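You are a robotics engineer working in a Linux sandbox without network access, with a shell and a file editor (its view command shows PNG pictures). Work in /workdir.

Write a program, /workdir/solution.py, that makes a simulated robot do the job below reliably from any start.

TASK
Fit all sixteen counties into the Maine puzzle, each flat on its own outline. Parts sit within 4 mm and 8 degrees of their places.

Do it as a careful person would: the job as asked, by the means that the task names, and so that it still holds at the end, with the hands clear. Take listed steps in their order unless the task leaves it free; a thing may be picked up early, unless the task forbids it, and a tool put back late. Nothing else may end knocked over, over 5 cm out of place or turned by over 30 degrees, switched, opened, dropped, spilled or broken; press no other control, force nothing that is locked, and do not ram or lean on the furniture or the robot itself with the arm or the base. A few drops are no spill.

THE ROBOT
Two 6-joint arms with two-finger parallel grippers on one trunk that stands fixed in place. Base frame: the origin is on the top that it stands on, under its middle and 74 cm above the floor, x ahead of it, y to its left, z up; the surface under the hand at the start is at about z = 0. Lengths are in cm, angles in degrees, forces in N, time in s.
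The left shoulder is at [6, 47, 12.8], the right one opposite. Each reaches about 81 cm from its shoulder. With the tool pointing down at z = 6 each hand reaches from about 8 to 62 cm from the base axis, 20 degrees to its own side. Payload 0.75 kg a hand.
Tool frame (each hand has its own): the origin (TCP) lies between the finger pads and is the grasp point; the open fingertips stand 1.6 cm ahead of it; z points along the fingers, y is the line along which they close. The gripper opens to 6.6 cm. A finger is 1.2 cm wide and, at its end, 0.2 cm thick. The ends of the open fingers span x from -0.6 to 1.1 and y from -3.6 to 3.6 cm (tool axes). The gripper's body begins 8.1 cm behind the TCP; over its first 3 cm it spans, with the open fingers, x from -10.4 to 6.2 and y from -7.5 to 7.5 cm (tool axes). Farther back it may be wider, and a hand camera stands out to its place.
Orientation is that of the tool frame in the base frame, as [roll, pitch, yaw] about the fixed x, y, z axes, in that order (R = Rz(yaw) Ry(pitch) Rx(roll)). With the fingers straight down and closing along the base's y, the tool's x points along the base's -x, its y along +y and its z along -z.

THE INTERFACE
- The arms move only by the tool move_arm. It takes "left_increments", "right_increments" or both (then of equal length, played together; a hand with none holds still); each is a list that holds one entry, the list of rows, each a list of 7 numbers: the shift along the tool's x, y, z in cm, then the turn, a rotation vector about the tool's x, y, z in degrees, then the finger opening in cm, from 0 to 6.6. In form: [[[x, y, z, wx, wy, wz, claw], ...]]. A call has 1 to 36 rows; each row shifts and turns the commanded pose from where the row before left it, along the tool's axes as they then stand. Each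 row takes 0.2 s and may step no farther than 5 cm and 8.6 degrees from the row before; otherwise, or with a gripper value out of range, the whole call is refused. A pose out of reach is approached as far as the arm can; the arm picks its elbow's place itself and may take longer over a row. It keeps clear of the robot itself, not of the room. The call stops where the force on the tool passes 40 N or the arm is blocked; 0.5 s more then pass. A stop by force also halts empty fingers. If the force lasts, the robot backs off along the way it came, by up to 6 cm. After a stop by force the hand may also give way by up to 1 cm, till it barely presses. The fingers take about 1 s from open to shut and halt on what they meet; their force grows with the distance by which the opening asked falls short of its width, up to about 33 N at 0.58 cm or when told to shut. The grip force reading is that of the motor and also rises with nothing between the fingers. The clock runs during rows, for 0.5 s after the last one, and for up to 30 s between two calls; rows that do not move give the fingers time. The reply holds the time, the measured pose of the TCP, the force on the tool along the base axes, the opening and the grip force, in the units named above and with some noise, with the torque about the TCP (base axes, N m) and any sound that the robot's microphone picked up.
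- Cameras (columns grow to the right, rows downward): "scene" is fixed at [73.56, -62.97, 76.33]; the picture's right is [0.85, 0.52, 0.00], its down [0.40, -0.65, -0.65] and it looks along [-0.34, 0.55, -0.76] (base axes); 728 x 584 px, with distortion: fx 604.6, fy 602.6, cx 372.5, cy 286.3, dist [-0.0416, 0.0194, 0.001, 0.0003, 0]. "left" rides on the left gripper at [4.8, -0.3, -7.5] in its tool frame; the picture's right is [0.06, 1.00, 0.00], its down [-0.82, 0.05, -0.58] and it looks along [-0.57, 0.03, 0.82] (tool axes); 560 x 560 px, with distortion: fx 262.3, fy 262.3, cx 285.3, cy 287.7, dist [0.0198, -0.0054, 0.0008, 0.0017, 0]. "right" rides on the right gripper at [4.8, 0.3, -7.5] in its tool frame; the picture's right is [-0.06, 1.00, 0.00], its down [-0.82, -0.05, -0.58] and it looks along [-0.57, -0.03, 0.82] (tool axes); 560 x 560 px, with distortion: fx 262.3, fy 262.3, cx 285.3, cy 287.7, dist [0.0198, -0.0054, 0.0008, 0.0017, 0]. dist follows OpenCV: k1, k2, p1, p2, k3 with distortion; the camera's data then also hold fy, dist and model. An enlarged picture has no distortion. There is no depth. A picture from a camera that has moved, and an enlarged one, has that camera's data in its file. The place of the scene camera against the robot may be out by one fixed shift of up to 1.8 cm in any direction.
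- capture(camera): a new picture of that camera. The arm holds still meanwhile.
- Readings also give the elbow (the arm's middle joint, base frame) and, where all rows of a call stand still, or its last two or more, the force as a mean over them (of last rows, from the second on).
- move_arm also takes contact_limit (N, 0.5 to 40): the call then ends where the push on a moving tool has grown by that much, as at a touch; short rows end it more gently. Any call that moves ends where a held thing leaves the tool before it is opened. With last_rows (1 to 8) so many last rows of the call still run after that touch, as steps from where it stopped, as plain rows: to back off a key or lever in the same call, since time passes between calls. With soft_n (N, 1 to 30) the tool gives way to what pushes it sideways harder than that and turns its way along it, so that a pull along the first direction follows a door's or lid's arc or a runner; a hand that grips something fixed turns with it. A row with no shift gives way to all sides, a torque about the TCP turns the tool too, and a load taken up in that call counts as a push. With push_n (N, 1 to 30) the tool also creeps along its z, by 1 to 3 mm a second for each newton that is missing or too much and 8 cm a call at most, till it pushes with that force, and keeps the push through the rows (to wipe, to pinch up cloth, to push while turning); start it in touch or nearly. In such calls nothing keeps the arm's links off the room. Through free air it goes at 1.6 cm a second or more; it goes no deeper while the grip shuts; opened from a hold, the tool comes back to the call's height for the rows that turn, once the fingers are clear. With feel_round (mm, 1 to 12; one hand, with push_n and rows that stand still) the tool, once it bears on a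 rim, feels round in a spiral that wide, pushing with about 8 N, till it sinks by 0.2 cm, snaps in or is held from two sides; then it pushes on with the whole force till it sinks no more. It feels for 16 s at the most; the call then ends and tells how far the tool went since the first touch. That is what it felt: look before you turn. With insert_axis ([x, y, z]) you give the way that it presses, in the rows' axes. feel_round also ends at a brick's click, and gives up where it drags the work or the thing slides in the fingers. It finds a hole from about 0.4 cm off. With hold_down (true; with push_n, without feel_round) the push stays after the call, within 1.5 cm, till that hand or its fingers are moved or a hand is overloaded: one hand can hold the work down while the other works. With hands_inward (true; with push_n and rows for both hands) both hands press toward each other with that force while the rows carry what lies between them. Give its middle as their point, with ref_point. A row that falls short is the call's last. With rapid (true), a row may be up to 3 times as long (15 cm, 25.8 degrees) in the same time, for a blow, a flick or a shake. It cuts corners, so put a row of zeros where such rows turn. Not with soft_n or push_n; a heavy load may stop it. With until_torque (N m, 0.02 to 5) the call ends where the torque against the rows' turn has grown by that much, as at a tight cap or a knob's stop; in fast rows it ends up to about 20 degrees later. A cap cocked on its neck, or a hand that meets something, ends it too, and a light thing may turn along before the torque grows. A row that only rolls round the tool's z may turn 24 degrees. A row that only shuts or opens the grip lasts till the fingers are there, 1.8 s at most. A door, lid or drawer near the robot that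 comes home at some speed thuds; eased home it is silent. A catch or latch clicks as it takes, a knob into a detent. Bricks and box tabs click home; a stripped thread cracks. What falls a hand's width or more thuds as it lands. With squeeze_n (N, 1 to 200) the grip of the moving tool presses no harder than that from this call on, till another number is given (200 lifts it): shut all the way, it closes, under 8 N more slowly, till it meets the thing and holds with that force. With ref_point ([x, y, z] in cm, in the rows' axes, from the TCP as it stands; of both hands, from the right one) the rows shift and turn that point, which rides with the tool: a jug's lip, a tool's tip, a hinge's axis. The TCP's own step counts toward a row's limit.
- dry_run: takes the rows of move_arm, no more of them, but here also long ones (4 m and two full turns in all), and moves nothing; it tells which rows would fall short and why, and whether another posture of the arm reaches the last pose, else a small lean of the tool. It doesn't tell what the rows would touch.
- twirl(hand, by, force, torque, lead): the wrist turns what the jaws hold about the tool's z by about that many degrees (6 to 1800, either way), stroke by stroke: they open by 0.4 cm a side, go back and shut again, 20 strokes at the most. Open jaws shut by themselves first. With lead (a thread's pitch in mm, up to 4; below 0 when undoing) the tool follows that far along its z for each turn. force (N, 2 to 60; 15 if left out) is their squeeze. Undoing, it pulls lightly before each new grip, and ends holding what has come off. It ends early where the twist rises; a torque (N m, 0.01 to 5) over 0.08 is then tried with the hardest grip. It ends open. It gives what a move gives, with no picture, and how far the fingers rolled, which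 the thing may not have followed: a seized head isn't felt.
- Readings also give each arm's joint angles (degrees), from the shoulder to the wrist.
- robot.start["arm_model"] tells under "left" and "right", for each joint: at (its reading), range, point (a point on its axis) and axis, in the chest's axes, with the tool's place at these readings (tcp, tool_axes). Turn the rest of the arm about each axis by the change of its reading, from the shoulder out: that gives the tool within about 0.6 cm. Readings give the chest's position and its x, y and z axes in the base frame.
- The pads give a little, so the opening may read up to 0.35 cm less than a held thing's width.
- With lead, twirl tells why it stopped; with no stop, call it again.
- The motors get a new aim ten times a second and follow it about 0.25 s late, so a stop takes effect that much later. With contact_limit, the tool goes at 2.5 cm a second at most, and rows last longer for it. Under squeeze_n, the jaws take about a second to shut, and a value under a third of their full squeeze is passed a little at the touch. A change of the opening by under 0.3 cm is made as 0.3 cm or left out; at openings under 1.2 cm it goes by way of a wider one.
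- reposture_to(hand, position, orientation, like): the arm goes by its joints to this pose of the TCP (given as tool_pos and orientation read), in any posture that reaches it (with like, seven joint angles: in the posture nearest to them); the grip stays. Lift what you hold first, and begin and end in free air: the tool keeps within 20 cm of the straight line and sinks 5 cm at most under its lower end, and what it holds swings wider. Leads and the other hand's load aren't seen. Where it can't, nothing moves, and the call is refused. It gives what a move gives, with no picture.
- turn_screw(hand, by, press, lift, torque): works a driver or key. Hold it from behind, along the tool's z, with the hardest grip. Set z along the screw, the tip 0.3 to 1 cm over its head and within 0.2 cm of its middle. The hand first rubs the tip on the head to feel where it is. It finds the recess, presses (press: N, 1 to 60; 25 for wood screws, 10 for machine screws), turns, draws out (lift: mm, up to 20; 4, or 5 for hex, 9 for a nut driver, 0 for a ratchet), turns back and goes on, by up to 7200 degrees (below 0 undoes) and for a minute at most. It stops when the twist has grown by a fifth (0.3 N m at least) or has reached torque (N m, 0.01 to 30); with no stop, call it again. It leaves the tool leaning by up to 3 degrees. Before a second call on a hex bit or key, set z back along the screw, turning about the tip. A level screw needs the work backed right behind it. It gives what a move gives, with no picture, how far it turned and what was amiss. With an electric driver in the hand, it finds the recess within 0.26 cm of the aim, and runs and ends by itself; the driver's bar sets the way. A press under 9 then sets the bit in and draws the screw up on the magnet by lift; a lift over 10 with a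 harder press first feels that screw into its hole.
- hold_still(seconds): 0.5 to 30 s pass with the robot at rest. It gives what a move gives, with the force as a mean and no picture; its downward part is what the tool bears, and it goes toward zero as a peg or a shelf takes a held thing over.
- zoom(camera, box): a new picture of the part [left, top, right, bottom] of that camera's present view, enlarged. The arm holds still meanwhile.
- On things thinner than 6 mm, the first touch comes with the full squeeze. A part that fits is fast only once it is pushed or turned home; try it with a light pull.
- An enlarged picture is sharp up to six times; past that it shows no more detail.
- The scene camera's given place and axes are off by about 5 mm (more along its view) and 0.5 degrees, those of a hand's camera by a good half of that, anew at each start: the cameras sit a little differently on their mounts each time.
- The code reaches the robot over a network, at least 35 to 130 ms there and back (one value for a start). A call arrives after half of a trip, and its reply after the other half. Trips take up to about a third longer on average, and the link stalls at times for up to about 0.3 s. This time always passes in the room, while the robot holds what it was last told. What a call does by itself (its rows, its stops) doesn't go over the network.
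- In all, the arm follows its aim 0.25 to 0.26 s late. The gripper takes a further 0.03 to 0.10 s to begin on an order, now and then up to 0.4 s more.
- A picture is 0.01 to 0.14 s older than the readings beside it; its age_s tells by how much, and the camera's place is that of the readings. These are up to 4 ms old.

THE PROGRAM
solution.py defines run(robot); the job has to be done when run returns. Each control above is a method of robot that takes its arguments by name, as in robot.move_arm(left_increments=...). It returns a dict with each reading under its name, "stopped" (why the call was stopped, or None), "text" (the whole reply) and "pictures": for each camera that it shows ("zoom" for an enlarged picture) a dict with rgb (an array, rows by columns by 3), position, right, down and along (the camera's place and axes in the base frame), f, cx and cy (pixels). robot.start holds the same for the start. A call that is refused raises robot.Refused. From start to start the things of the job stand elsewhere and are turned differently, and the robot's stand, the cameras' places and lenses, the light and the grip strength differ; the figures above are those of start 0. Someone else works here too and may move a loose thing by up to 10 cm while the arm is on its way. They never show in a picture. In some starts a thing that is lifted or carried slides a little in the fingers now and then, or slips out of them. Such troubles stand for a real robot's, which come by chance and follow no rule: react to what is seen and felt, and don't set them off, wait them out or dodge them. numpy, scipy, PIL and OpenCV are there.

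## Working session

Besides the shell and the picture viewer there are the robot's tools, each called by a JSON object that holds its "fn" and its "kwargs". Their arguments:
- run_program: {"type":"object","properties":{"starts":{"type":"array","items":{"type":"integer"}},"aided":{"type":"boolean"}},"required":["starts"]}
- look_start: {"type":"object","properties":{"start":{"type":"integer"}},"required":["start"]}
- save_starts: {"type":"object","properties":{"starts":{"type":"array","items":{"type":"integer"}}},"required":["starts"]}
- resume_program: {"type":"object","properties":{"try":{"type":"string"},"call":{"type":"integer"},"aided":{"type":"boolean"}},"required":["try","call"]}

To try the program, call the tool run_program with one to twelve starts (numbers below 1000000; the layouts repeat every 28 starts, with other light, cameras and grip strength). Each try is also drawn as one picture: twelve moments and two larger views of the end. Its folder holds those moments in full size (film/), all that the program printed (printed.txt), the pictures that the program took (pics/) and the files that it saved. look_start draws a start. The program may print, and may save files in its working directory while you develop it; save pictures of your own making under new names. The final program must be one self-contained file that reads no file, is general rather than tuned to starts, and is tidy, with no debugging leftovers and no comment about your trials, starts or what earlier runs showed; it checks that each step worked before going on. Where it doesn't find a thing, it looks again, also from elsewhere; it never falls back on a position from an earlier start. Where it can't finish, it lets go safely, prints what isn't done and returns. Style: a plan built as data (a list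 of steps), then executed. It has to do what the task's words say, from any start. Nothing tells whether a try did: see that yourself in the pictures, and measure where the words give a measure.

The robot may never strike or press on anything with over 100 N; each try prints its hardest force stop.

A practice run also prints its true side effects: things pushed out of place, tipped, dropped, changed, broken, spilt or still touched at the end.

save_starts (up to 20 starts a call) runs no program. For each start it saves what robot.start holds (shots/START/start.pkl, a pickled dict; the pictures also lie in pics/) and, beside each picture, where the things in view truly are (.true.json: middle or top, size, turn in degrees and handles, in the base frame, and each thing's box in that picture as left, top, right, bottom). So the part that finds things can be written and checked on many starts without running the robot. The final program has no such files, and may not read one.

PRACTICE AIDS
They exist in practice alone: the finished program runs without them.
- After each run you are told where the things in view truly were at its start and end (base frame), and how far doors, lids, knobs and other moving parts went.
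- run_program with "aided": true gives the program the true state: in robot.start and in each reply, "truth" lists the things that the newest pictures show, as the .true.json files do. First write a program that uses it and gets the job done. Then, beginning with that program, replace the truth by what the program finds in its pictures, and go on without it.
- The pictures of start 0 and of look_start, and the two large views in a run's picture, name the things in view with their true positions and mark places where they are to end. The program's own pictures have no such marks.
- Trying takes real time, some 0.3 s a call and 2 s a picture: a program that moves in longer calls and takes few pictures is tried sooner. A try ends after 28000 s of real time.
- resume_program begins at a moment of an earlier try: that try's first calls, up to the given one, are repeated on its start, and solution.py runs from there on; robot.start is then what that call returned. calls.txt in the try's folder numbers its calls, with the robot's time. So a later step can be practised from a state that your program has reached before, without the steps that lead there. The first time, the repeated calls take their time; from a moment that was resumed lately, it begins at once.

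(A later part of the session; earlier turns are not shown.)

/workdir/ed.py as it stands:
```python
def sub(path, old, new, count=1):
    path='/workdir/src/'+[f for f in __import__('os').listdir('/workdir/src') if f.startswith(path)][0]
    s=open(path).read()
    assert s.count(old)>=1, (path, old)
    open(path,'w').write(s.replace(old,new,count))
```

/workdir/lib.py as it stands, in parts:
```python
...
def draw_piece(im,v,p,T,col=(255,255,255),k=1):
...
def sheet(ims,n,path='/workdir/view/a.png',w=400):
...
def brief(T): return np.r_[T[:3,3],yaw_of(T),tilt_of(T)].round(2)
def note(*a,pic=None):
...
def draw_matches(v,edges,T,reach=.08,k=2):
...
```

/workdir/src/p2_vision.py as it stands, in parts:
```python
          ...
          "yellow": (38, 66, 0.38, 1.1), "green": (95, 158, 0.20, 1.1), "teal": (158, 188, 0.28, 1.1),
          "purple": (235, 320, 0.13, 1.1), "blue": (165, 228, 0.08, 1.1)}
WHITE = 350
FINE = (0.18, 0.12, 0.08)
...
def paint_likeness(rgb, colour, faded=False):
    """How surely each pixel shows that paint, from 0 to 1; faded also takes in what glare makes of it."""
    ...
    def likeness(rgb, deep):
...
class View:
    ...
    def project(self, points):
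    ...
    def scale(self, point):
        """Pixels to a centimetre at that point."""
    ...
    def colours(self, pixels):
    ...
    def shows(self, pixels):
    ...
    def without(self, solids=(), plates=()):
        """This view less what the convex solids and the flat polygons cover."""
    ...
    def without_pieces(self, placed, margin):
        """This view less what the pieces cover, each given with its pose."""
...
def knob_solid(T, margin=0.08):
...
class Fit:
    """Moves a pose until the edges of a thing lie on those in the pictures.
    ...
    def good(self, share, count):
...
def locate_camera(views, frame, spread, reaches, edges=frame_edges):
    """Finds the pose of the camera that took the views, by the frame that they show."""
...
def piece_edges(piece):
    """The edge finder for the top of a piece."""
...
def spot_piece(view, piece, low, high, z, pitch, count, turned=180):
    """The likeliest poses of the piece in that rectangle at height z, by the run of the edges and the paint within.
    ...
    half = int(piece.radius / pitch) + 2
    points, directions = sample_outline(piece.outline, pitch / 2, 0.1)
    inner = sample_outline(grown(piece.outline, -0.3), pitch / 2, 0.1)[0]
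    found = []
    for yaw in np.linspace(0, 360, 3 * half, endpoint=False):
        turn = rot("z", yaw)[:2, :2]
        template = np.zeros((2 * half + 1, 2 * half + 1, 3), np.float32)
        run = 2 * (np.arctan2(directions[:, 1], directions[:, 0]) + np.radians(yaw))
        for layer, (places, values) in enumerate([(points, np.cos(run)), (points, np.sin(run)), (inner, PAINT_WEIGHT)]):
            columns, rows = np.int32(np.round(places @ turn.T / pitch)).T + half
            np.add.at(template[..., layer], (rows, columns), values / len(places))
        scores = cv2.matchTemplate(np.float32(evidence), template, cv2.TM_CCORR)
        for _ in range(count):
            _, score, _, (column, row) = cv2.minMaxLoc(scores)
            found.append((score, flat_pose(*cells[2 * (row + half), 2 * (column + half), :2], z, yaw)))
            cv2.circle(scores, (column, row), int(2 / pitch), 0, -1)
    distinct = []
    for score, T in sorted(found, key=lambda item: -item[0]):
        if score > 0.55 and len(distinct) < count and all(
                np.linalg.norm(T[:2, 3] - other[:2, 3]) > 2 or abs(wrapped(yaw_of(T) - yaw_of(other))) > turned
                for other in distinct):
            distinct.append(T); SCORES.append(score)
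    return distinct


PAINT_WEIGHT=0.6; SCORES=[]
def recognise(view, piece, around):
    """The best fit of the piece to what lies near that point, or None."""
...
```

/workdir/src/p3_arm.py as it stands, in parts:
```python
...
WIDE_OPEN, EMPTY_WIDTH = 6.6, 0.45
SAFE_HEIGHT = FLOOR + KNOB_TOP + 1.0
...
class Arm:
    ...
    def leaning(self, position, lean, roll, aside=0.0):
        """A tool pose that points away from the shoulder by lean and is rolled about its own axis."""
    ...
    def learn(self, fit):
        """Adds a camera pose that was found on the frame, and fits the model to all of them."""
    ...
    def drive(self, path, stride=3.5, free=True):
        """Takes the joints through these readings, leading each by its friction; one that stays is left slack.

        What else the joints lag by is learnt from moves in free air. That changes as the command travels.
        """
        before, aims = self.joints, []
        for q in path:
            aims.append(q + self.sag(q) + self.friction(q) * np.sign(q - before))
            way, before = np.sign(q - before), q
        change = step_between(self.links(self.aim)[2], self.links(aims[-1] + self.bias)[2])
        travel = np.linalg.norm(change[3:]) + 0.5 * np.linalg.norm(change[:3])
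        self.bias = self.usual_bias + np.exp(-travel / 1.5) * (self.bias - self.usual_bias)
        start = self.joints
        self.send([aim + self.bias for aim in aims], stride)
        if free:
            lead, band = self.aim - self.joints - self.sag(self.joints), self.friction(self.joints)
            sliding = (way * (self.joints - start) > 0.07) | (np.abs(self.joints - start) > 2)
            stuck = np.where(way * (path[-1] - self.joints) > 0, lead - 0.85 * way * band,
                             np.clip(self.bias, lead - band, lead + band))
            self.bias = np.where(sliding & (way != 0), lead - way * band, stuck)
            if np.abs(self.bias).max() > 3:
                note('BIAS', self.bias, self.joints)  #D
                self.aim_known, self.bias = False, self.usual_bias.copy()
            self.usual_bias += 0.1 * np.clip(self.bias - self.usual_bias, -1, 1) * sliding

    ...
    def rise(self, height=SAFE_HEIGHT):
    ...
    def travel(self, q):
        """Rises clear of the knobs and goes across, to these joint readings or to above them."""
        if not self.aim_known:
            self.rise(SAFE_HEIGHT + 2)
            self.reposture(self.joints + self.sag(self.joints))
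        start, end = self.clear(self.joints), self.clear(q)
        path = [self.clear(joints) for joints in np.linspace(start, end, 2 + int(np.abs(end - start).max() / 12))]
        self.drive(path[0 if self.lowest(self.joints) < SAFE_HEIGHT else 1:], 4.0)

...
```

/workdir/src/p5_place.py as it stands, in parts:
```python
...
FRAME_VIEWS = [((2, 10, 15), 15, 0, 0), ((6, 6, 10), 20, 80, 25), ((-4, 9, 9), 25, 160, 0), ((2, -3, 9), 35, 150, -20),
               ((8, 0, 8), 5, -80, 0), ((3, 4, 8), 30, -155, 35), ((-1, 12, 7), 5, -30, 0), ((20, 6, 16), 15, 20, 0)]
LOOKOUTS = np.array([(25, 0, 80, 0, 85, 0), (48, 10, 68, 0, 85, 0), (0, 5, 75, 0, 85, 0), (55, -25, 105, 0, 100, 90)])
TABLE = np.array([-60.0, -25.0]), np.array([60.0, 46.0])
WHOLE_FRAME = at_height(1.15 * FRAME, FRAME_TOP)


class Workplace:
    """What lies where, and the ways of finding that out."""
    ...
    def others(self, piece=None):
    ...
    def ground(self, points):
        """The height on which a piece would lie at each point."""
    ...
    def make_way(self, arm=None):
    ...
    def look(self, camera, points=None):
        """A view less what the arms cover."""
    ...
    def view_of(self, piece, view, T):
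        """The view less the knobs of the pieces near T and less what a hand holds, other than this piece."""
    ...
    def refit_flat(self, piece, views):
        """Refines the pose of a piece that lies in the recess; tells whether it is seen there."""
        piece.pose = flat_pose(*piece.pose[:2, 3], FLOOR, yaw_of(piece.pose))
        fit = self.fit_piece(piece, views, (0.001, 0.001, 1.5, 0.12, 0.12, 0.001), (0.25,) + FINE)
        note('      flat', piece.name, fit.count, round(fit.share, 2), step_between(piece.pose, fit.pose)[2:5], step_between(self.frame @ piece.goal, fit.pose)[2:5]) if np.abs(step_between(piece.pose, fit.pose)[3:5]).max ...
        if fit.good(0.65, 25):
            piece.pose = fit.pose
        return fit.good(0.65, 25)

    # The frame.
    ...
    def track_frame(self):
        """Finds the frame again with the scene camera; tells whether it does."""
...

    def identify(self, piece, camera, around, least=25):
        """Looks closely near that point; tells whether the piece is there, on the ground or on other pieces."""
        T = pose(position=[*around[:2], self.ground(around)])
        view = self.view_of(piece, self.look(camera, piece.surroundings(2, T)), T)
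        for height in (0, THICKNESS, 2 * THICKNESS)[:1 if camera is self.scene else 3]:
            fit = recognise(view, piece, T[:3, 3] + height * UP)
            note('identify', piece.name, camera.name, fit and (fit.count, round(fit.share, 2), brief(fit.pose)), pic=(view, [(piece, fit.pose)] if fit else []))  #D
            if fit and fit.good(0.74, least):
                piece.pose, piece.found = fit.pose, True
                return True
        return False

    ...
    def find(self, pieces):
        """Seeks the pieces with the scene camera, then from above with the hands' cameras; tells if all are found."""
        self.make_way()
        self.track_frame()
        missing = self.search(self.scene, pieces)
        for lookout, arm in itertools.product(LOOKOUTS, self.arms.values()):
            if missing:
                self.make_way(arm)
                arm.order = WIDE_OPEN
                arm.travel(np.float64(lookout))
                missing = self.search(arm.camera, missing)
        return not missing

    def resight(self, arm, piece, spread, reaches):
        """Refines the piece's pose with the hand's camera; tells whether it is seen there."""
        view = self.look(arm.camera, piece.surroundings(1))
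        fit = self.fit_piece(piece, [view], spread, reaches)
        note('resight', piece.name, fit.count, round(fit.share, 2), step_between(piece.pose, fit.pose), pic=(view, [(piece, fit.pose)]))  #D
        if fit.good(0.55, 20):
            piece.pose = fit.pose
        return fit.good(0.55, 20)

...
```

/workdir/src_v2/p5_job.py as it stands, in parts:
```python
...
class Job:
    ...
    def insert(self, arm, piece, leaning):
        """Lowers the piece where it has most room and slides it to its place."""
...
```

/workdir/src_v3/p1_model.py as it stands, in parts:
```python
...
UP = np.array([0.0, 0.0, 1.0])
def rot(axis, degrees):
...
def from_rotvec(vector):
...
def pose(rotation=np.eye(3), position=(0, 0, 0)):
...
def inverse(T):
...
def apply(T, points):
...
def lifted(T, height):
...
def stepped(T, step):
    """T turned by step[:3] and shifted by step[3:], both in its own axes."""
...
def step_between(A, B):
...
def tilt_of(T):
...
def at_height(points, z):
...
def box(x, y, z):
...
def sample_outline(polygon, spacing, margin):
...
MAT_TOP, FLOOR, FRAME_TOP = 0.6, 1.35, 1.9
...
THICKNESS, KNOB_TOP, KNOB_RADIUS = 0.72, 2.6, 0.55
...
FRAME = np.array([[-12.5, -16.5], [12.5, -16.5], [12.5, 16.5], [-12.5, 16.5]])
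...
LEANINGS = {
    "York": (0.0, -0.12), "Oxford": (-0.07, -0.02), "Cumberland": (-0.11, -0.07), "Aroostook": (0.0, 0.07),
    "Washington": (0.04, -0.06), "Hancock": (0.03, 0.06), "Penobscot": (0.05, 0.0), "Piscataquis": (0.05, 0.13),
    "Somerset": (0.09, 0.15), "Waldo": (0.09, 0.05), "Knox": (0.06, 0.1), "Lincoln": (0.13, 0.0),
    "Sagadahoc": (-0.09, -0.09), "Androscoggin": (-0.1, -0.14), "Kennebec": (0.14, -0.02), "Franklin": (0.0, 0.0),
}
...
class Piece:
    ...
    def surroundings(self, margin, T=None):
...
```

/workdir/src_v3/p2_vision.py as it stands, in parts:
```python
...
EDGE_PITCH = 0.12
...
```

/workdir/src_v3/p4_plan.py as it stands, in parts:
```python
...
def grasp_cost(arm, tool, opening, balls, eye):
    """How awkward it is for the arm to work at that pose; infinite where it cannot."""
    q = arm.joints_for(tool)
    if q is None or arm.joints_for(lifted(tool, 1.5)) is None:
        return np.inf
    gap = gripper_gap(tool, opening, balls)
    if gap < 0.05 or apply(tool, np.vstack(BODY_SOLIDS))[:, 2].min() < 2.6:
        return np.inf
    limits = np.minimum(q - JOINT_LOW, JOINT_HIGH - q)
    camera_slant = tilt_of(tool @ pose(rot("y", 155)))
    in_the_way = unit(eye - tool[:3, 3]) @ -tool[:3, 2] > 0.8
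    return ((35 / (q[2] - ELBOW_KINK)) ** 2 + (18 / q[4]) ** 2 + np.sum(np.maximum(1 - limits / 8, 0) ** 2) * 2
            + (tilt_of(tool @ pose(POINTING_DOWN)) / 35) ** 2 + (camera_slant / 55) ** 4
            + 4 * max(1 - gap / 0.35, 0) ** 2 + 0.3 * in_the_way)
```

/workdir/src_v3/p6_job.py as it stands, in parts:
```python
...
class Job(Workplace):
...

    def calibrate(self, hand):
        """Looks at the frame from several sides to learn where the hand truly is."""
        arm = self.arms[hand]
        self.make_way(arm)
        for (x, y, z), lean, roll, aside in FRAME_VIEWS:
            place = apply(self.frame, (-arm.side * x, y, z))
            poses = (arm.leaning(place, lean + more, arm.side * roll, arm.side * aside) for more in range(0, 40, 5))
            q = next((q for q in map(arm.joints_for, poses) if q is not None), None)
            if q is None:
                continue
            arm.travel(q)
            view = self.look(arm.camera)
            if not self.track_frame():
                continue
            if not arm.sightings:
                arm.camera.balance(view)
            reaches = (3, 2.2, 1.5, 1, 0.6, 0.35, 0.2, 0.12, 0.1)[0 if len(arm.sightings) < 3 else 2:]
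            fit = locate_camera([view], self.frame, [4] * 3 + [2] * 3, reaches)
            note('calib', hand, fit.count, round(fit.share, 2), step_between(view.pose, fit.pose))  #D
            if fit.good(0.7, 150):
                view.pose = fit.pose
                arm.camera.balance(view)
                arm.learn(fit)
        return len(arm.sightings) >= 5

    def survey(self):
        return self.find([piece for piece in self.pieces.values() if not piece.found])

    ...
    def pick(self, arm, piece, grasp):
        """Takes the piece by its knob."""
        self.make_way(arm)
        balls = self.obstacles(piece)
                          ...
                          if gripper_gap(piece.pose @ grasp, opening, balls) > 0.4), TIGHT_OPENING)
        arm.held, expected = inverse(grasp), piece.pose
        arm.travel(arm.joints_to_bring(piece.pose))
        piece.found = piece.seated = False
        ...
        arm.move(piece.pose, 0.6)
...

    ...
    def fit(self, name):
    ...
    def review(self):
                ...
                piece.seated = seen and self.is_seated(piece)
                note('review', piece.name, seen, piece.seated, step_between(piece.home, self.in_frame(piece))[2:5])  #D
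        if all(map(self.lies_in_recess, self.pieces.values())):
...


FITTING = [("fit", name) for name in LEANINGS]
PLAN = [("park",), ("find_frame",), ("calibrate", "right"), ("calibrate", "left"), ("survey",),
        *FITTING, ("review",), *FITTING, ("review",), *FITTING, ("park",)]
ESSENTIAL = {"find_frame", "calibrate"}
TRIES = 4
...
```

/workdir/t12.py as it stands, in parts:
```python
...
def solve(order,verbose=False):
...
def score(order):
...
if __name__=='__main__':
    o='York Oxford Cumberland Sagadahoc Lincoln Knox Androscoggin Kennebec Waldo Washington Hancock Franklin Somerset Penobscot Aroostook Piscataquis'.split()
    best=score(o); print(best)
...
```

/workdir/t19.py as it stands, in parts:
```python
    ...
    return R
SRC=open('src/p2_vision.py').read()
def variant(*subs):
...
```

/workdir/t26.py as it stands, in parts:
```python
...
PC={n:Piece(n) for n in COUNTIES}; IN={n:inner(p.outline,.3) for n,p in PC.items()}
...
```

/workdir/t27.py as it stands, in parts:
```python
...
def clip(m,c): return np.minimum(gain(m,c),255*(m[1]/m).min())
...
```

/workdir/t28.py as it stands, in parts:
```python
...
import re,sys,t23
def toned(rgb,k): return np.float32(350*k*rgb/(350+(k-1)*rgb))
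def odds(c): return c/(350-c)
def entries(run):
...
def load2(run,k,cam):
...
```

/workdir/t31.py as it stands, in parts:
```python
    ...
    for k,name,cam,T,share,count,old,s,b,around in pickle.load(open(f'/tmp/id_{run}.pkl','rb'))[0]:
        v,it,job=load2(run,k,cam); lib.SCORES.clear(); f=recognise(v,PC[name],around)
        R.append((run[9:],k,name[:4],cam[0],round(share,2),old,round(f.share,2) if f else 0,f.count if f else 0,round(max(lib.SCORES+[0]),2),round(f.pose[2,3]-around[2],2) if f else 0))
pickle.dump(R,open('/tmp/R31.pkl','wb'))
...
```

```bash
cd /workdir && cat > t36.py <<'EOF'
from t12 import *
o=list(LEANINGS); print(solve(o,True))
o=list(LEANINGS); o.remove('Knox'); o.insert(o.index('Lincoln')+1,'Knox'); print(solve(o))
ok=lambda o:o.index('Lincoln')<o.index('Knox') and o.index('Lincoln')<o.index('Kennebec') and o.index('Sagadahoc')<o.index('Androscoggin') and o.index('Cumberland')<o.index('Androscoggin') and o.index('Cumberland')<o.index('Sagadahoc')
best=score(o); rng=np.random.default_rng(1); t=time.time(); cur=o; cs=best
while time.time()-t<150:
    c=list(cur); x=c.pop(rng.integers(1,16)); c.insert(rng.integers(1,16),x)
    if not ok(c): continue
    s=score(c)
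    if s<cs+.03*(1-(time.time()-t)/150)*rng.exponential(): cur,cs=c,s
    if s<best: o,best=c,s
print(best,o); print(solve(o,True))
EOF
python t36.py; tail -1 /tmp/o0
```

```text
York          [-0.   -0.12  0.25  0.72  0.35  0.  ] 2.9
Oxford        [-0.07 -0.02  0.93 -0.16  0.32  0.  ] 5.7
Cumberland    [-0.11 -0.07  0.45  0.56  0.35  0.  ] 2.5
Aroostook     [-0.01  0.07 -0.08 -0.93  0.2   0.14] 7.9
Washington    [ 0.04 -0.06 -0.05 -0.    0.13  0.42] 4.6
Hancock       [ 0.03  0.06 -0.67  0.8   0.26  0.01] 3.9
Penobscot     [ 0.05  0.   -0.93 -0.29  0.22  0.07] 6.4
Piscataquis   [ 0.05  0.13 -0.95 -0.11  0.27  0.01] 5.4
Somerset      [ 0.09  0.15 -0.1  -0.85  0.24  0.03] 6.9
Waldo         [ 0.09  0.05 -0.49 -0.77  0.33  0.  ] 2.3
Knox          [ 0.06  0.1  -0.89 -0.26  0.32  0.  ] 2.1
Lincoln       [ 0.13 -0.01 -0.62 -0.03  0.35  0.  ] 2.6
Sagadahoc     [-0.09 -0.09 -0.09  0.91  0.26  0.01] 2.1
Androscoggin  [-0.1  -0.14  0.18  0.85  0.26  0.01] 2.4
Kennebec      [ 0.14 -0.02 -0.03  0.03  0.21  0.05] 2.6
Franklin      [ 0.12  0.12  0.05 -0.06  0.17  0.17] 4.3
0.9203153699406267
1.551177184951906
1.671177184951906 ['York', 'Aroostook', 'Oxford', 'Washington', 'Hancock', 'Penobscot', 'Cumberland', 'Piscataquis', 'Somerset', 'Waldo', 'Lincoln', 'Sagadahoc', 'Androscoggin', 'Knox', 'Kennebec', 'Franklin']
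York          [-0.   -0.12  0.25  0.72  0.35  0.  ] 2.9
Aroostook     [-0.03  0.06 -0.08 -0.94  0.2   0.13] 7.9
Oxford        [-0.07  0.03  0.93 -0.16  0.32  0.  ] 5.7
Washington    [ 0.04 -0.06 -0.05 -0.    0.13  0.41] 4.6
Hancock       [ 0.01  0.03 -0.67  0.8   0.26  0.01] 3.9
Penobscot     [ 0.02 -0.02 -0.97 -0.3   0.22  0.07] 6.4
Cumberland    [-0.15 -0.02  0.42  0.54  0.35  0.  ] 2.5
Piscataquis   [ 0.03  0.08 -0.97 -0.12  0.28  0.01] 5.4
Somerset      [ 0.06  0.14 -0.12 -0.86  0.23  0.04] 6.9
Waldo         [ 0.07  0.02 -0.52 -0.79  0.34  0.  ] 2.3
Lincoln       [ 0.   -0.08 -0.67 -0.05  0.35  0.  ] 2.6
Sagadahoc     [ 0.04 -0.06 -0.18  0.94  0.21  0.04] 2.1
Androscoggin  [-0.14 -0.09  0.24  0.85  0.32  0.  ] 2.4
Knox          [0.06 0.08 0.   0.01 0.1  0.49] 2.1
Kennebec      [ 0.13  0.11 -0.06  0.04  0.19  0.08] 2.6
Franklin      [ 0.12  0.13  0.03 -0.03  0.15  0.27] 4.3
1.551177184951906
0.5 298 448s ranks [281  16   1] true [0.68  0.769 0.997 1.27 ] margin [-0.264  0.12   0.465] [(7, 'Wald', 1, 0.86, 1.11), (26, 'Wald', 1, 1.12, 1.13), (54, 'Wald', 1, 0.84, 1.02), (59, 'Wald', 1, 0.95, 1.21), (97, 'Wald', 1, 0.93, 1.15), (98, 'Wald', 1, 1.08, 1.17), (99, 'Kenn', 1, 1.03, 1.16), (116, 'Kenn', 1, 0.83, 1.06), (116, 'Andr', 1, 0.99, 1.03), (1001, 'Kenn', 1, 1.14, 1.18), (1001, 'Wald', 1, 0.91, 1.08), (1003, 'York', 1, 0.77, 0.78), (1005, 'Wald', 1, 0.98, 1.08), (1008, 'Kenn', 1, 0.75, 1.2), (2001, 'Wald', 2, 0.72, 1.11), (2005, 'Wald', 1, 0.91, 1.14), (2017, 'Wald', 1, 0.68, 1.06)]
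```

```bash
cd /workdir && python - <<'EOF'
from ed import sub
sub('p2','distinct.append(T); SCORES.append(score)','distinct.append(T)')
sub('p2','score > 0.55 and','score > 0.35 and')
sub('p2','(inner, PAINT_WEIGHT)]','(inner, 0.5)]')
sub('p2','"blue": (165, 228, 0.08, 1.1)}','"blue": (165, 228, 0.08, 1.1), "wood": (20, 43, 0.15, 0.75)}')
s=open('src/p2_vision.py').read()
a=s.index('PAINT_WEIGHT=0.6')
s=s[:a]+'''def recognise(view, piece, around, askew=False):
    """The best fit of the piece to what lies near that point, or None; askew lets it rest on a ledge with one side."""
    margin = piece.radius + 3
    guesses = spot_piece(view, piece, around[:2] - margin, around[:2] + margin, around[2], 0.08, 4, 15)
    if askew:
        tilts = [np.degrees(0.6 / piece.radius) * rot("z", heading)[:, 0] for heading in range(0, 360, 45)]
        guesses = [stepped(T @ pose(position=THICKNESS * UP), [*tilt, 0, 0, 0]) @ pose(position=-THICKNESS * UP)
                   for T in guesses[:3] for tilt in tilts]
    spread = (12, 12, 10, 1, 1, 0.3) if askew else (5, 5, 10, 1, 1, 0.3)
    fits = [Fit(piece_edges(piece), [view], guess, spread, (0.5, 0.35, 0.25) + FINE) for guess in guesses]
    return max(fits, key=lambda fit: (fit.share + 0.3 * askew * knob_seen(view, fit.pose)) * (fit.count > 20), default=None)


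def knob_seen(view, T):
    """How much of where the knob should be shows bare wood."""
    pixels = view.project(apply(T, box((-0.25, 0.25), (-0.25, 0.25), np.linspace(1.2, KNOB_TOP - 0.1, 8))))
    return paint_likeness(view.colours(pixels[None]), "wood").mean()
'''
open('src/p2_vision.py','w').write(s)
EOF
cat > t37.py <<'EOF'
from t28 import *
ims=[]
for run,k,cam,name,z in [('022_start1001',269,'scene','Knox',.35),('022_start1001',270,'right','Knox',.35),('022_start1001',244,'left','Knox',.35),('022_start1005',18,'scene','Knox',.35),('022_start1008',12,'scene','Kennebec',.35),('022_start1005',378,'scene','Waldo',.35),('021_start12',11,'scene','Waldo',.35),('021_start12',9,'scene','Kennebec',.35)]:
    v,it,job=load2(run,k,cam); p=PC[name]; around=it[0][1][:3,3].copy(); around[2]=job.ground(around)+z
    t=time.time(); f=recognise(v,p,around,True); T=f.pose; print(run,k,name,f.count,round(f.share,2),round(knob_seen(v,T),2),brief(T),'low',(apply(T,at_height(p.outline,0))[:,2].min()-job.ground(around)).round(2),round(time.time()-t,1))
    im=draw_matches(v,piece_edges(p),T,k=2); draw_piece(im,v,p,T,k=2); c=np.int32(2*v.project(T[:3,3])); r=int(2*v.scale(T[:3,3])*(p.radius+1.5))
    im=np.pad(im,((r,r),(r,r),(0,0)))[max(c[1],0):c[1]+2*r,max(c[0],0):c[0]+2*r]; ims.append(cv2.resize(im,(500,500)))
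sheet(ims,4,w=400)
EOF
python t37.py
```

```text
022_start1001 269 Knox 44 0.69 0.64 [ 1.58 -7.89  1.76 -0.35  2.24] low 0.36 0.5
022_start1001 270 Knox 57 0.97 0.93 [ 1.56 -7.86  1.78 -0.58 23.71] low 0.02 0.5
022_start1001 244 Knox 25 0.64 0.82 [ 1.27 -7.07  1.65 -4.79 31.17] low -0.66 0.5
022_start1005 18 Knox 41 0.71 0.99 [ 29.92   5.01   0.9  158.46   0.72] low 0.28 0.5
022_start1008 12 Kennebec 64 0.69 0.86 [-42.17 -15.24   0.88  94.48   8.07] low -0.08 0.6
022_start1005 378 Waldo 40 0.63 0.0 [-5.37  4.17  1.67 83.85  7.92] low 0.02 0.6
021_start12 11 Waldo 62 0.75 0.5 [-17.    -5.95   0.82 -55.09  16.47] low -0.41 0.6
021_start12 9 Kennebec 47 0.51 0.72 [ 28.5  -15.78   0.86 -23.42  17.54] low -0.3 0.5
```

View /workdir/view/a.png

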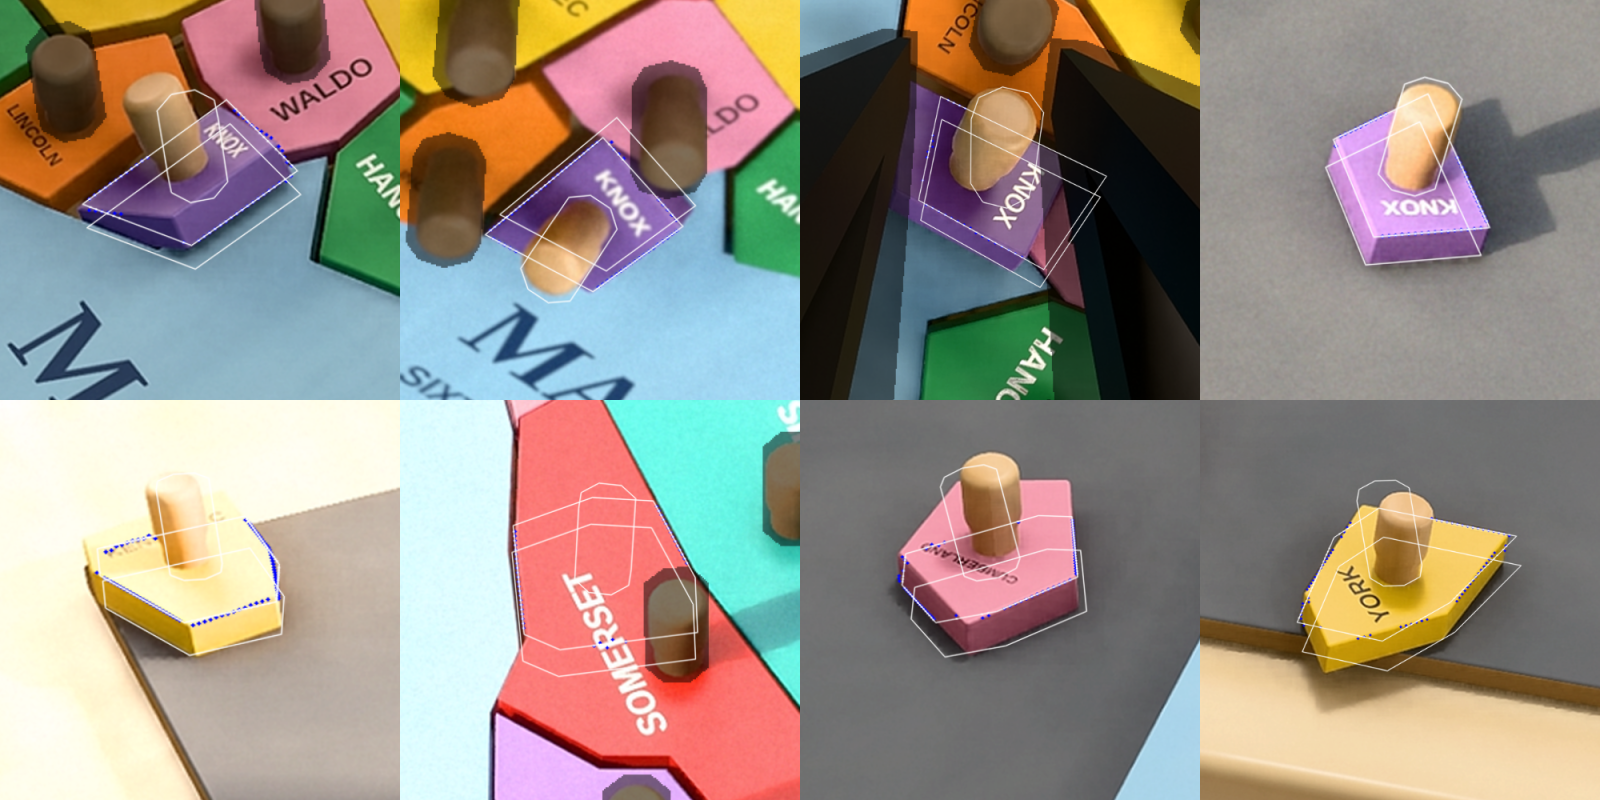

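```bash
cd /workdir && python - <<'EOF'
s=open('src/p2_vision.py').read()
a=s.index('def recognise'); b=s.index('def knob_seen')
s=s[:a]+'''def recognise(view, piece, planes):
    """The best fit of the piece to what lies on one of these planes near its origin, or None."""
    margin, fits = np.full(2, piece.radius + 3), []
    for plane in planes:
        local = copy.copy(view)
        local.pose = inverse(plane) @ view.pose
        doubt = 5 + tilt_of(plane) / 3
        fits += [Fit(piece_edges(piece), [view], plane @ guess, (doubt, doubt, 10, 1, 1, 0.3), (0.5, 0.35, 0.25) + FINE)
                 for guess in spot_piece(local, piece, -margin, margin, 0, 0.08, 4, 15)]
    return max(fits, key=lambda fit: (fit.share + 0.2 * knob_seen(view, fit.pose)) * (fit.count > 20), default=None)


'''+s[b:]
open('src/p2_vision.py','w').write(s)
s=open('t37.py').read()
s=s.replace("recognise(v,p,around,True)","recognise(v,p,[pose(from_rotvec(np.degrees(.7/p.radius)*rot('z',h)[:,0]),around) for h in range(0,360,45)])")
open('t37.py','w').write(s)
EOF
python t37.py
```

```text
022_start1001 269 Knox 58 0.89 1.0 [ 1.52 -7.91  1.79 -0.26 25.57] low 0.01 2.2
022_start1001 270 Knox 57 0.98 0.92 [ 1.64 -7.94  1.69 -0.75 24.36] low -0.07 2.0
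022_start1001 244 Knox 30 1.0 1.0 [ 1.41 -7.72  1.65 -1.45 29.94] low -0.22 1.9
022_start1005 18 Knox 47 0.76 0.74 [ 29.24   4.8    1.05 164.29  14.06] low 0.02 1.9
022_start1008 12 Kennebec 85 0.91 0.8 [-42.48 -15.29   1.03 100.12   0.91] low 0.4 2.1
022_start1005 378 Waldo 42 0.62 0.0 [-5.43  4.43  1.93 78.82 21.3 ] low -0.23 2.2
021_start12 11 Waldo 60 0.72 0.53 [-16.81  -6.5    1.26 -55.45  16.43] low 0.05 2.2
021_start12 9 Kennebec 50 0.54 0.73 [ 28.51 -16.08   1.15 -27.81  19.72] low -0.06 2.3
```

View /workdir/view/a.png

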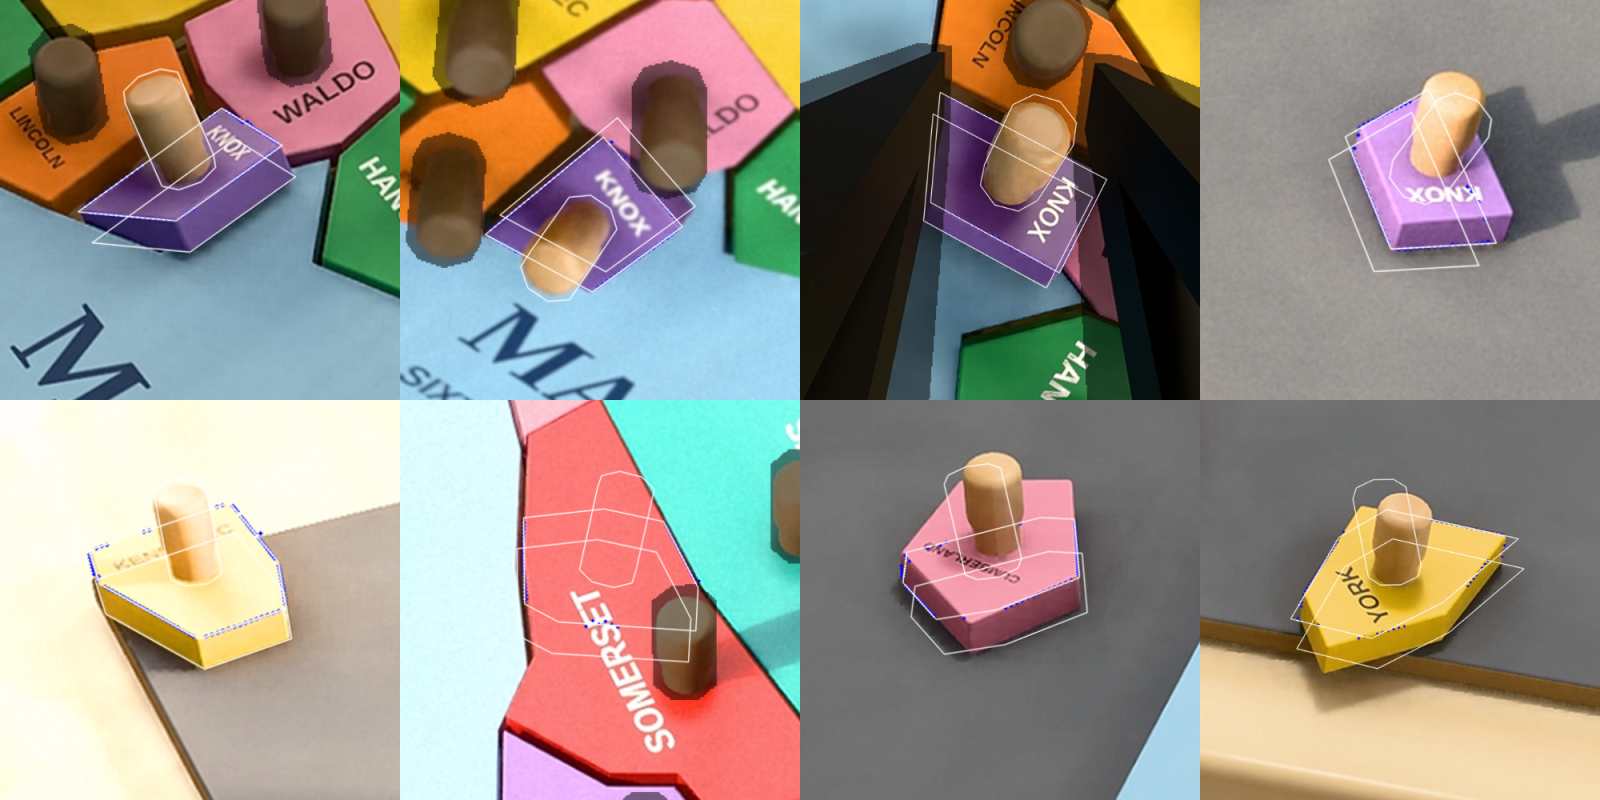

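```bash
cd /workdir && python - <<'EOF'
from ed import sub
sub('p2','''        fits += [Fit(piece_edges(piece), [view], plane @ guess, (doubt, doubt, 10, 1, 1, 0.3), (0.5, 0.35, 0.25) + FINE)
                 for guess in spot_piece(local, piece, -margin, margin, 0, 0.08, 4, 15)]
''','''        fits += [Fit(piece_edges(piece), [view], plane @ guess, (doubt, doubt, 10, 1, 1, 0.3), reaches + FINE)
                 for guess in spot_piece(local, piece, -margin, margin, 0, 0.08, 4, 15)
                 for reaches in ((0.5, 0.35, 0.25), (0.2,))]
''')
s=open('src/p5_place.py').read()
a=s.index('    def identify'); b=s.index('    def resight')
s=s[:a]+'''    def identify(self, piece, camera, around, share=SURE, count=25):
        """Looks closely near that point; tells whether the piece is there: level, on other pieces or askew."""
        level = pose(position=[*around[:2], self.ground(around)])
        view = self.view_of(piece, self.look(camera, piece.surroundings(2, level)), level)
        fit = recognise(view, piece, [level])
        note('identify', piece.name, camera.name, fit and (fit.count, round(fit.share, 2), brief(fit.pose)), pic=(view, [(piece, fit.pose)] if fit else []))  #D
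        if fit and not fit.good(0.9, count):
            planes = [lifted(level, height) for height in (THICKNESS, 1.6, KNOB_TOP) if camera is not self.scene]
            planes += [stepped(level, [*np.degrees(0.7 / piece.radius) * rot("z", heading)[:, 0], 0, 0, 0.35])
                       for heading in range(0, 360, 45)]
            askew = recognise(view, piece, planes)
            note('   askew', askew and (askew.count, round(askew.share, 2), brief(askew.pose)))  #D
            if askew and askew.good(max(0.85, fit.share + 0.08), count):
                fit = askew
        seen = fit is not None and fit.good(share, count)
        if seen:
            piece.pose, piece.found = fit.pose, True
        return seen

    def search(self, camera, pieces, share=SURE):
        """Seeks the pieces in all that the camera shows, the large ones first; returns those not found."""
        view = self.look(camera)
        for piece in sorted(pieces, key=lambda piece: -piece.area):
            known = [(other, other.pose) for other in self.others() if other.found and other.colour == piece.colour]
            count = 0.4 * len(sample_outline(piece.outline, EDGE_PITCH, 0.1)[0])
            for guess in spot_piece(view.without_pieces(known, 0.1), piece, *TABLE, MAT_TOP, 0.2, 3):
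                if self.identify(piece, camera, guess[:3, 3], share, count):
                    break
        return [piece for piece in pieces if not piece.found]

    def find(self, pieces):
        """Seeks the pieces with the scene camera, then from above with the hands' cameras; tells if all are found.

        At last a doubtful match will do, since the hand looks again before it takes hold.
        """
        self.make_way()
        self.track_frame()
        missing = self.search(self.scene, pieces)
        for lookout, arm in itertools.product(LOOKOUTS, self.arms.values()):
            if missing:
                self.make_way(arm)
                arm.order = WIDE_OPEN
                arm.travel(np.float64(lookout))
                missing = self.search(arm.camera, missing)
        if missing:
            self.make_way()
            missing = self.search(self.scene, missing, DOUBTFUL)
        return not missing

'''+s[b:]
s=s.replace('''WHOLE_FRAME = at_height(1.15 * FRAME, FRAME_TOP)
''','''WHOLE_FRAME = at_height(1.15 * FRAME, FRAME_TOP)
# The share of its edges that a piece has to show.
SURE, DOUBTFUL = 0.74, 0.55
''').replace('''LOOKOUTS =''','''MAT_VIEW = ((30, 8, 16), 5, 0, 0)
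LOOKOUTS =''')
open('src/p5_place.py','w').write(s)

s=open('src/p6_job.py').read()
a=s.index('    def calibrate'); b=s.index('    def survey')
s=s[:a]+'''    def view_from(self, arm, place, lean, roll, aside):
        """What the hand's camera shows from that place over the frame, or None if the hand does not get there."""
        place = apply(self.frame, np.multiply(place, (-arm.side, 1, 1)))
        poses = (arm.leaning(place, lean + more, arm.side * roll, arm.side * aside) for more in range(0, 40, 5))
        q = next((q for q in map(arm.joints_for, poses) if q is not None), None)
        if q is None:
            return None
        self.make_way(arm)
        arm.travel(q)
        return self.look(arm.camera)

    def balance(self, hand):
        """Takes the colour cast out of the hand's camera."""
        view = self.view_from(self.arms[hand], *MAT_VIEW)
        note('balance', hand, pic=(view, []))  #D
        return view is not None and self.arms[hand].camera.balance(view)

    def calibrate(self, hand):
        """Looks at the frame from several sides to learn where the hand truly is."""
        arm = self.arms[hand]
        note('gains', arm.camera.gains, self.scene.gains)  #D
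        for viewpoint in FRAME_VIEWS:
            view = self.view_from(arm, *viewpoint)
            if view is None or not self.track_frame():
                continue
            reaches = (3, 2.2, 1.5, 1, 0.6, 0.35, 0.2, 0.12, 0.1)[0 if len(arm.sightings) < 3 else 2:]
            fit = locate_camera([view], self.frame, [4] * 3 + [2] * 3, reaches)
            note('calib', hand, fit.count, round(fit.share, 2), step_between(view.pose, fit.pose))  #D
            if fit.good(0.8, 150):
                arm.learn(fit)
        return len(arm.sightings) >= 5

'''+s[b:]
s=s.replace('''PLAN = [("park",), ("find_frame",), ("calibrate", "right"), ("calibrate", "left"), ("survey",),
        *FITTING,''','''PLAN = [("park",), ("find_frame",),
        ("balance", "right"), ("calibrate", "right"), ("balance", "left"), ("calibrate", "left"), ("survey",),
        *FITTING,''')
s=s.replace('''        arm.held, expected = inverse(grasp), piece.pose
''','''        arm.held, arm.aim_known, expected = inverse(grasp), False, piece.pose
''')
open('src/p6_job.py','w').write(s)
sub('p3','''            if np.abs(self.bias).max() > 3:''','''            if np.abs(self.bias).max() > 5:''')
sub('p3','''        """Rises clear of the knobs and goes across, to these joint readings or to above them."""
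        if not self.aim_known:
            self.rise(SAFE_HEIGHT + 2)''','''        """Rises clear of the knobs and goes across, to these joint readings or to above them."""
        if not self.aim_known:
            self.rise(SAFE_HEIGHT + 1.5)''')
sub('p4','if gap < 0.05 or','if gap < -0.15 or')
sub('p5','''        if fit.good(0.65, 25):
            piece.pose = fit.pose
        return fit.good(0.65, 25)''','''        if fit.good(0.65, 25):
            piece.pose = fit.pose
        piece.last_share = fit.share  #D
        return fit.good(0.65, 25)''')
sub('p6',"note('review', piece.name, seen,","note('review', piece.name, round(piece.last_share, 2), seen,")
EOF
cat > t38.py <<'EOF'
# empty slots: what share does the absent piece get?
from t28 import *
R=[]
for run in ('022_start1008','022_start1005','022_start1004','022_start26','021_start7'):
    E=[e for e in entries(run) if e[1]=='wide'][::5]
    for k,kind,cam,l in E:
        v,it,job=load2(run,k,'scene'); v=v.without([knob_solid(o.pose) for o in job.others()])
        for p in job.pieces.values():
            if p.colour not in('yellow','orange','pink') or p is it[0][0] or (p.pose is not None and np.linalg.norm(p.pose[:2,3]-(job.frame@p.home)[:2,3])<3): continue
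            T=job.frame@p.home
            if v.shows(v.project(apply(T,at_height(p.outline,.7)))[None]).mean()<.7: continue
            f=Fit(piece_edges(p),[v],T,(.001,.001,1.5,.12,.12,.001),(.25,)+FINE); g=recognise(v,p,[pose(position=T[:3,3])])
            R.append((round(f.share,2),f.count,g and round(g.share,2),g and g.count,run[9:],k,p.name[:4]))
print(len(R),sorted(R,key=lambda r:-r[0])[:10],'\n',sorted(R,key=lambda r:-(r[2] or 0))[:10])
EOF
sed -i 's/f=recognise(v,PC\[name\],around)/f=recognise(v,PC[name],[pose(position=around)])/; s/lib.SCORES.clear(); //; s/round(max(lib.SCORES+\[0\]),2)/f and round(knob_seen(v,f.pose),2) or 0/' t31.py; (python t31.py > /tmp/o0 2>&1 &); python t38.py; sleep 120; cat /tmp/o0 | sed 's/np.float64//g; s/np.float32//g'
```

```text
216 [(0.82, 68, 0.99, 79, '1004', 128, 'Linc'), (0.82, 37, 0.96, 43, '1004', 154, 'Andr'), (0.8, 67, 0.99, 79, '1004', 21, 'Linc'), (0.8, 66, 0.84, 69, '1004', 34, 'Linc'), (0.8, 67, 0.99, 79, '1004', 47, 'Linc'), (0.79, 64, 0.88, 68, '1004', 73, 'Linc'), (0.76, 71, 0.95, 86, '1005', 189, 'York'), (0.76, 71, 0.89, 80, '1005', 216, 'York'), (0.76, 71, 0.93, 86, '1005', 295, 'York'), (0.76, 64, 0.84, 69, '1004', 89, 'Linc')] 
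 [(0.44, 43, 1.0, 97, '1004', 47, 'Kenn'), (0.23, 18, 1.0, 78, '26', 88, 'Andr'), (0.18, 17, 1.0, 94, '7', 55, 'Kenn'), (0.18, 17, 1.0, 94, '7', 120, 'Kenn'), (0.8, 67, 0.99, 79, '1004', 21, 'Linc'), (0.8, 67, 0.99, 79, '1004', 47, 'Linc'), (0.82, 68, 0.99, 79, '1004', 128, 'Linc'), (0.17, 16, 0.99, 93, '7', 162, 'Kenn'), (0.75, 70, 0.97, 89, '1005', 203, 'York'), (0.59, 48, 0.97, 75, '1004', 181, 'Kenn')]
466 147s true low: [('1002', 69, 'Wash', 'r', 0.13, 1.0, 0.15, 28, (0.08), (-0.04)), ('1008', 12, 'Kenn', 's', 0.89, 0.3, 0.69, 64, (0.88), (0.01)), ('1008', 19, 'Saga', 's', 0.84, 0.84, 0.84, 61, (0.96), (0.03)), ('1001', 21, 'York', 'r', 0.83, 0.85, 0.86, 87, (0.79), (0.03)), ('7', 5, 'Wash', 's', 0.87, 0.98, 0.87, 156, (0.42), (0.21)), ('1005', 77, 'Wash', 'l', 0.87, 0.0, 0.88, 113, (1.0), (0.13)), ('7', 121, 'Peno', 'l', 0.9, 0.86, 0.9, 142, (1.0), (-0.02)), ('1000', 113, 'Some', 'l', 0.88, 0.88, 0.91, 118, (1.0), (0.17)), ('1007', 219, 'Linc', 'l', 0.94, 0.78, 0.92, 73, (0.89), (0.04)), ('1000', 33, 'Oxfo', 'l', 0.93, 0.93, 0.93, 106, (0.97), (0.33)), ('1005', 16, 'Linc', 's', 0.93, 0.93, 0.93, 76, (0.99), (-0.02)), ('1005', 185, 'Linc', 'r', 0.93, 0.95, 0.93, 86, (1.0), (-0.13)), ('1006', 105, 'Peno', 'l', 0.92, 0.92, 0.93, 153, (1.0), (0.14)), ('26', 194, 'Saga', 'r', 0.98, 0.98, 0.93, 43, (0.69), (0.08))] 
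low score [('1002', 69, 'Wash', 'r', 0.13, 1.0, 0.15, 28, (0.08), (-0.04)), ('7', 4, 'Peno', 's', 1.0, 1.0, 1.0, 244, (0.33), (0.01)), ('7', 15, 'Andr', 's', 1.0, 0.97, 1.0, 75, (0.4), (0.03)), ('7', 2, 'Some', 's', 1.0, 1.0, 1.0, 255, (0.41), (-0.3)), ('1001', 67, 'Wash', 'r', 0.95, 0.28, 0.95, 156, (0.41), (0.66)), ('7', 5, 'Wash', 's', 0.87, 0.98, 0.87, 156, (0.42), (0.21))] 
false high [('1001', 269, 'Knox', 's', 0.69, 0.65, 0.72, 46, (0.84), (-0.03)), ('1005', 18, 'Knox', 's', 0.68, 0.71, 0.71, 41, (1.0), (0.01)), ('1001', 270, 'Knox', 'r', 0.67, 0.46, 0.69, 36, (0.59), (0.05)), ('1005', 378, 'Wald', 's', 0.58, 0.35, 0.62, 40, 0, (-0.05)), ('12', 11, 'Wald', 's', 0.58, 0.54, 0.59, 49, (0.67), (0.05)), ('7', 10, 'Wald', 's', 0.57, 0.57, 0.57, 48, (0.81), (0.05)), ('1001', 282, 'Knox', 'r', 0.62, 0.0, 0.54, 35, 0, (0.03)), ('1005', 377, 'Wald', 's', 0.53, 0.54, 0.54, 46, 0, (0.08)), ('12', 9, 'Kenn', 's', 0.48, 0.5, 0.51, 47, (0.91), (-0.03)), ('1005', 409, 'Wald', 'l', 0.47, 0.31, 0.5, 36, 0, (-0.04)), ('1005', 412, 'Wald', 'l', 0.6, 0.49, 0.5, 36, 0, (-0.03)), ('1005', 379, 'Wald', 'r', 0.5, 0.32, 0.44, 37, 0, (-0.01))] 
z [-0.67 -0.27  0.07  0.49  0.74]
```

```bash
cd /workdir && python - <<'EOF'
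from ed import sub
sub('p2','''    span = max(2.5, reach * view.scale(np.median(world, 0)))
''','''    scale = view.scale(np.median(world, 0))
    span = max(2.5, reach * scale)
''')
sub('p2','''        inside = likeness(inner, deep)
        contrast = np.clip(inside - likeness(outer, deep), 0, 1) * (inside > 0.35)
''','''        past_a_line = view.colours(scan + max(4.5, 0.2 * scale) * normals[:, None])
        inside, outside = likeness(inner, deep), np.maximum(likeness(outer, deep), likeness(past_a_line, deep))
        contrast = np.clip(inside - outside, 0, 1) * (inside > 0.35)
''')
EOF
(python t31.py > /tmp/o0 2>&1 &); python t38.py; sleep 110; cat /tmp/o0 | sed 's/np.float64//g; s/np.float32//g' | grep -v "^low"
```

```text
216 [(0.82, 37, 0.81, 35, '1004', 154, 'Andr'), (0.76, 71, 0.89, 80, '1005', 216, 'York'), (0.75, 70, 0.97, 89, '1005', 203, 'York'), (0.75, 56, 0.88, 64, '1005', 557, 'York'), (0.74, 70, 0.95, 86, '1005', 189, 'York'), (0.73, 68, 0.93, 86, '1005', 295, 'York'), (0.72, 67, 0.96, 87, '1005', 311, 'York'), (0.71, 66, 0.87, 80, '1005', 56, 'York'), (0.7, 51, 0.88, 60, '1005', 232, 'York'), (0.69, 64, 0.7, 64, '1005', 43, 'York')] 
 [(0.75, 70, 0.97, 89, '1005', 203, 'York'), (0.72, 67, 0.96, 87, '1005', 311, 'York'), (0.74, 70, 0.95, 86, '1005', 189, 'York'), (0.73, 68, 0.93, 86, '1005', 295, 'York'), (0.76, 71, 0.89, 80, '1005', 216, 'York'), (0.7, 51, 0.88, 60, '1005', 232, 'York'), (0.57, 43, 0.88, 64, '1005', 245, 'York'), (0.75, 56, 0.88, 64, '1005', 557, 'York'), (0.71, 66, 0.87, 80, '1005', 56, 'York'), (0.65, 61, 0.87, 79, '1005', 277, 'York')]
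466 151s true low: [('1002', 69, 'Wash', 'r', 0.13, 1.0, 0.15, 27, (0.03), (-0.28)), ('1008', 12, 'Kenn', 's', 0.89, 0.3, 0.69, 64, (0.88), (0.01)), ('1008', 19, 'Saga', 's', 0.84, 0.84, 0.82, 60, (0.96), (0.03)), ('1001', 21, 'York', 'r', 0.83, 0.85, 0.86, 87, (0.79), (0.03)), ('7', 5, 'Wash', 's', 0.87, 0.98, 0.87, 156, (0.42), (0.21)), ('1005', 77, 'Wash', 'l', 0.87, 0.0, 0.88, 113, (1.0), (0.13)), ('7', 121, 'Peno', 'l', 0.9, 0.86, 0.9, 142, (1.0), (-0.02)), ('1008', 399, 'Linc', 'r', 0.88, 0.88, 0.9, 54, (1.0), (0.08)), ('1000', 113, 'Some', 'l', 0.88, 0.88, 0.91, 118, (1.0), (0.17)), ('1000', 33, 'Oxfo', 'l', 0.93, 0.93, 0.93, 106, (0.97), (0.33)), ('1005', 16, 'Linc', 's', 0.93, 0.93, 0.93, 76, (0.99), (-0.01)), ('1005', 185, 'Linc', 'r', 0.93, 0.95, 0.93, 86, (1.0), (-0.13)), ('1006', 105, 'Peno', 'l', 0.92, 0.92, 0.93, 153, (1.0), (0.14)), ('1008', 16, 'York', 's', 0.92, 0.92, 0.93, 89, (0.98), (0.07))] 
false high [('1001', 269, 'Knox', 's', 0.69, 0.65, 0.72, 46, (0.84), (-0.03)), ('1005', 18, 'Knox', 's', 0.68, 0.71, 0.71, 41, (1.0), (0.01)), ('1001', 270, 'Knox', 'r', 0.67, 0.46, 0.66, 35, (0.62), (0.03)), ('1005', 378, 'Wald', 's', 0.58, 0.35, 0.62, 40, 0, (-0.06)), ('12', 11, 'Wald', 's', 0.58, 0.54, 0.59, 49, (0.67), (0.05)), ('7', 10, 'Wald', 's', 0.57, 0.57, 0.57, 48, (0.81), (0.05)), ('1005', 377, 'Wald', 's', 0.53, 0.54, 0.54, 46, 0, (0.08)), ('12', 9, 'Kenn', 's', 0.48, 0.5, 0.51, 47, (0.91), (-0.03)), ('1005', 409, 'Wald', 'l', 0.47, 0.31, 0.51, 37, 0, (-0.03)), ('1005', 412, 'Wald', 'l', 0.6, 0.49, 0.49, 35, 0, (-0.03)), ('1001', 282, 'Knox', 'r', 0.62, 0.0, 0.48, 28, 0, (0.02)), ('1008', 14, 'Cumb', 's', 0.48, 0.41, 0.43, 39, 0, (0.02))] 
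z [-0.67 -0.28  0.07  0.49  0.74]
```

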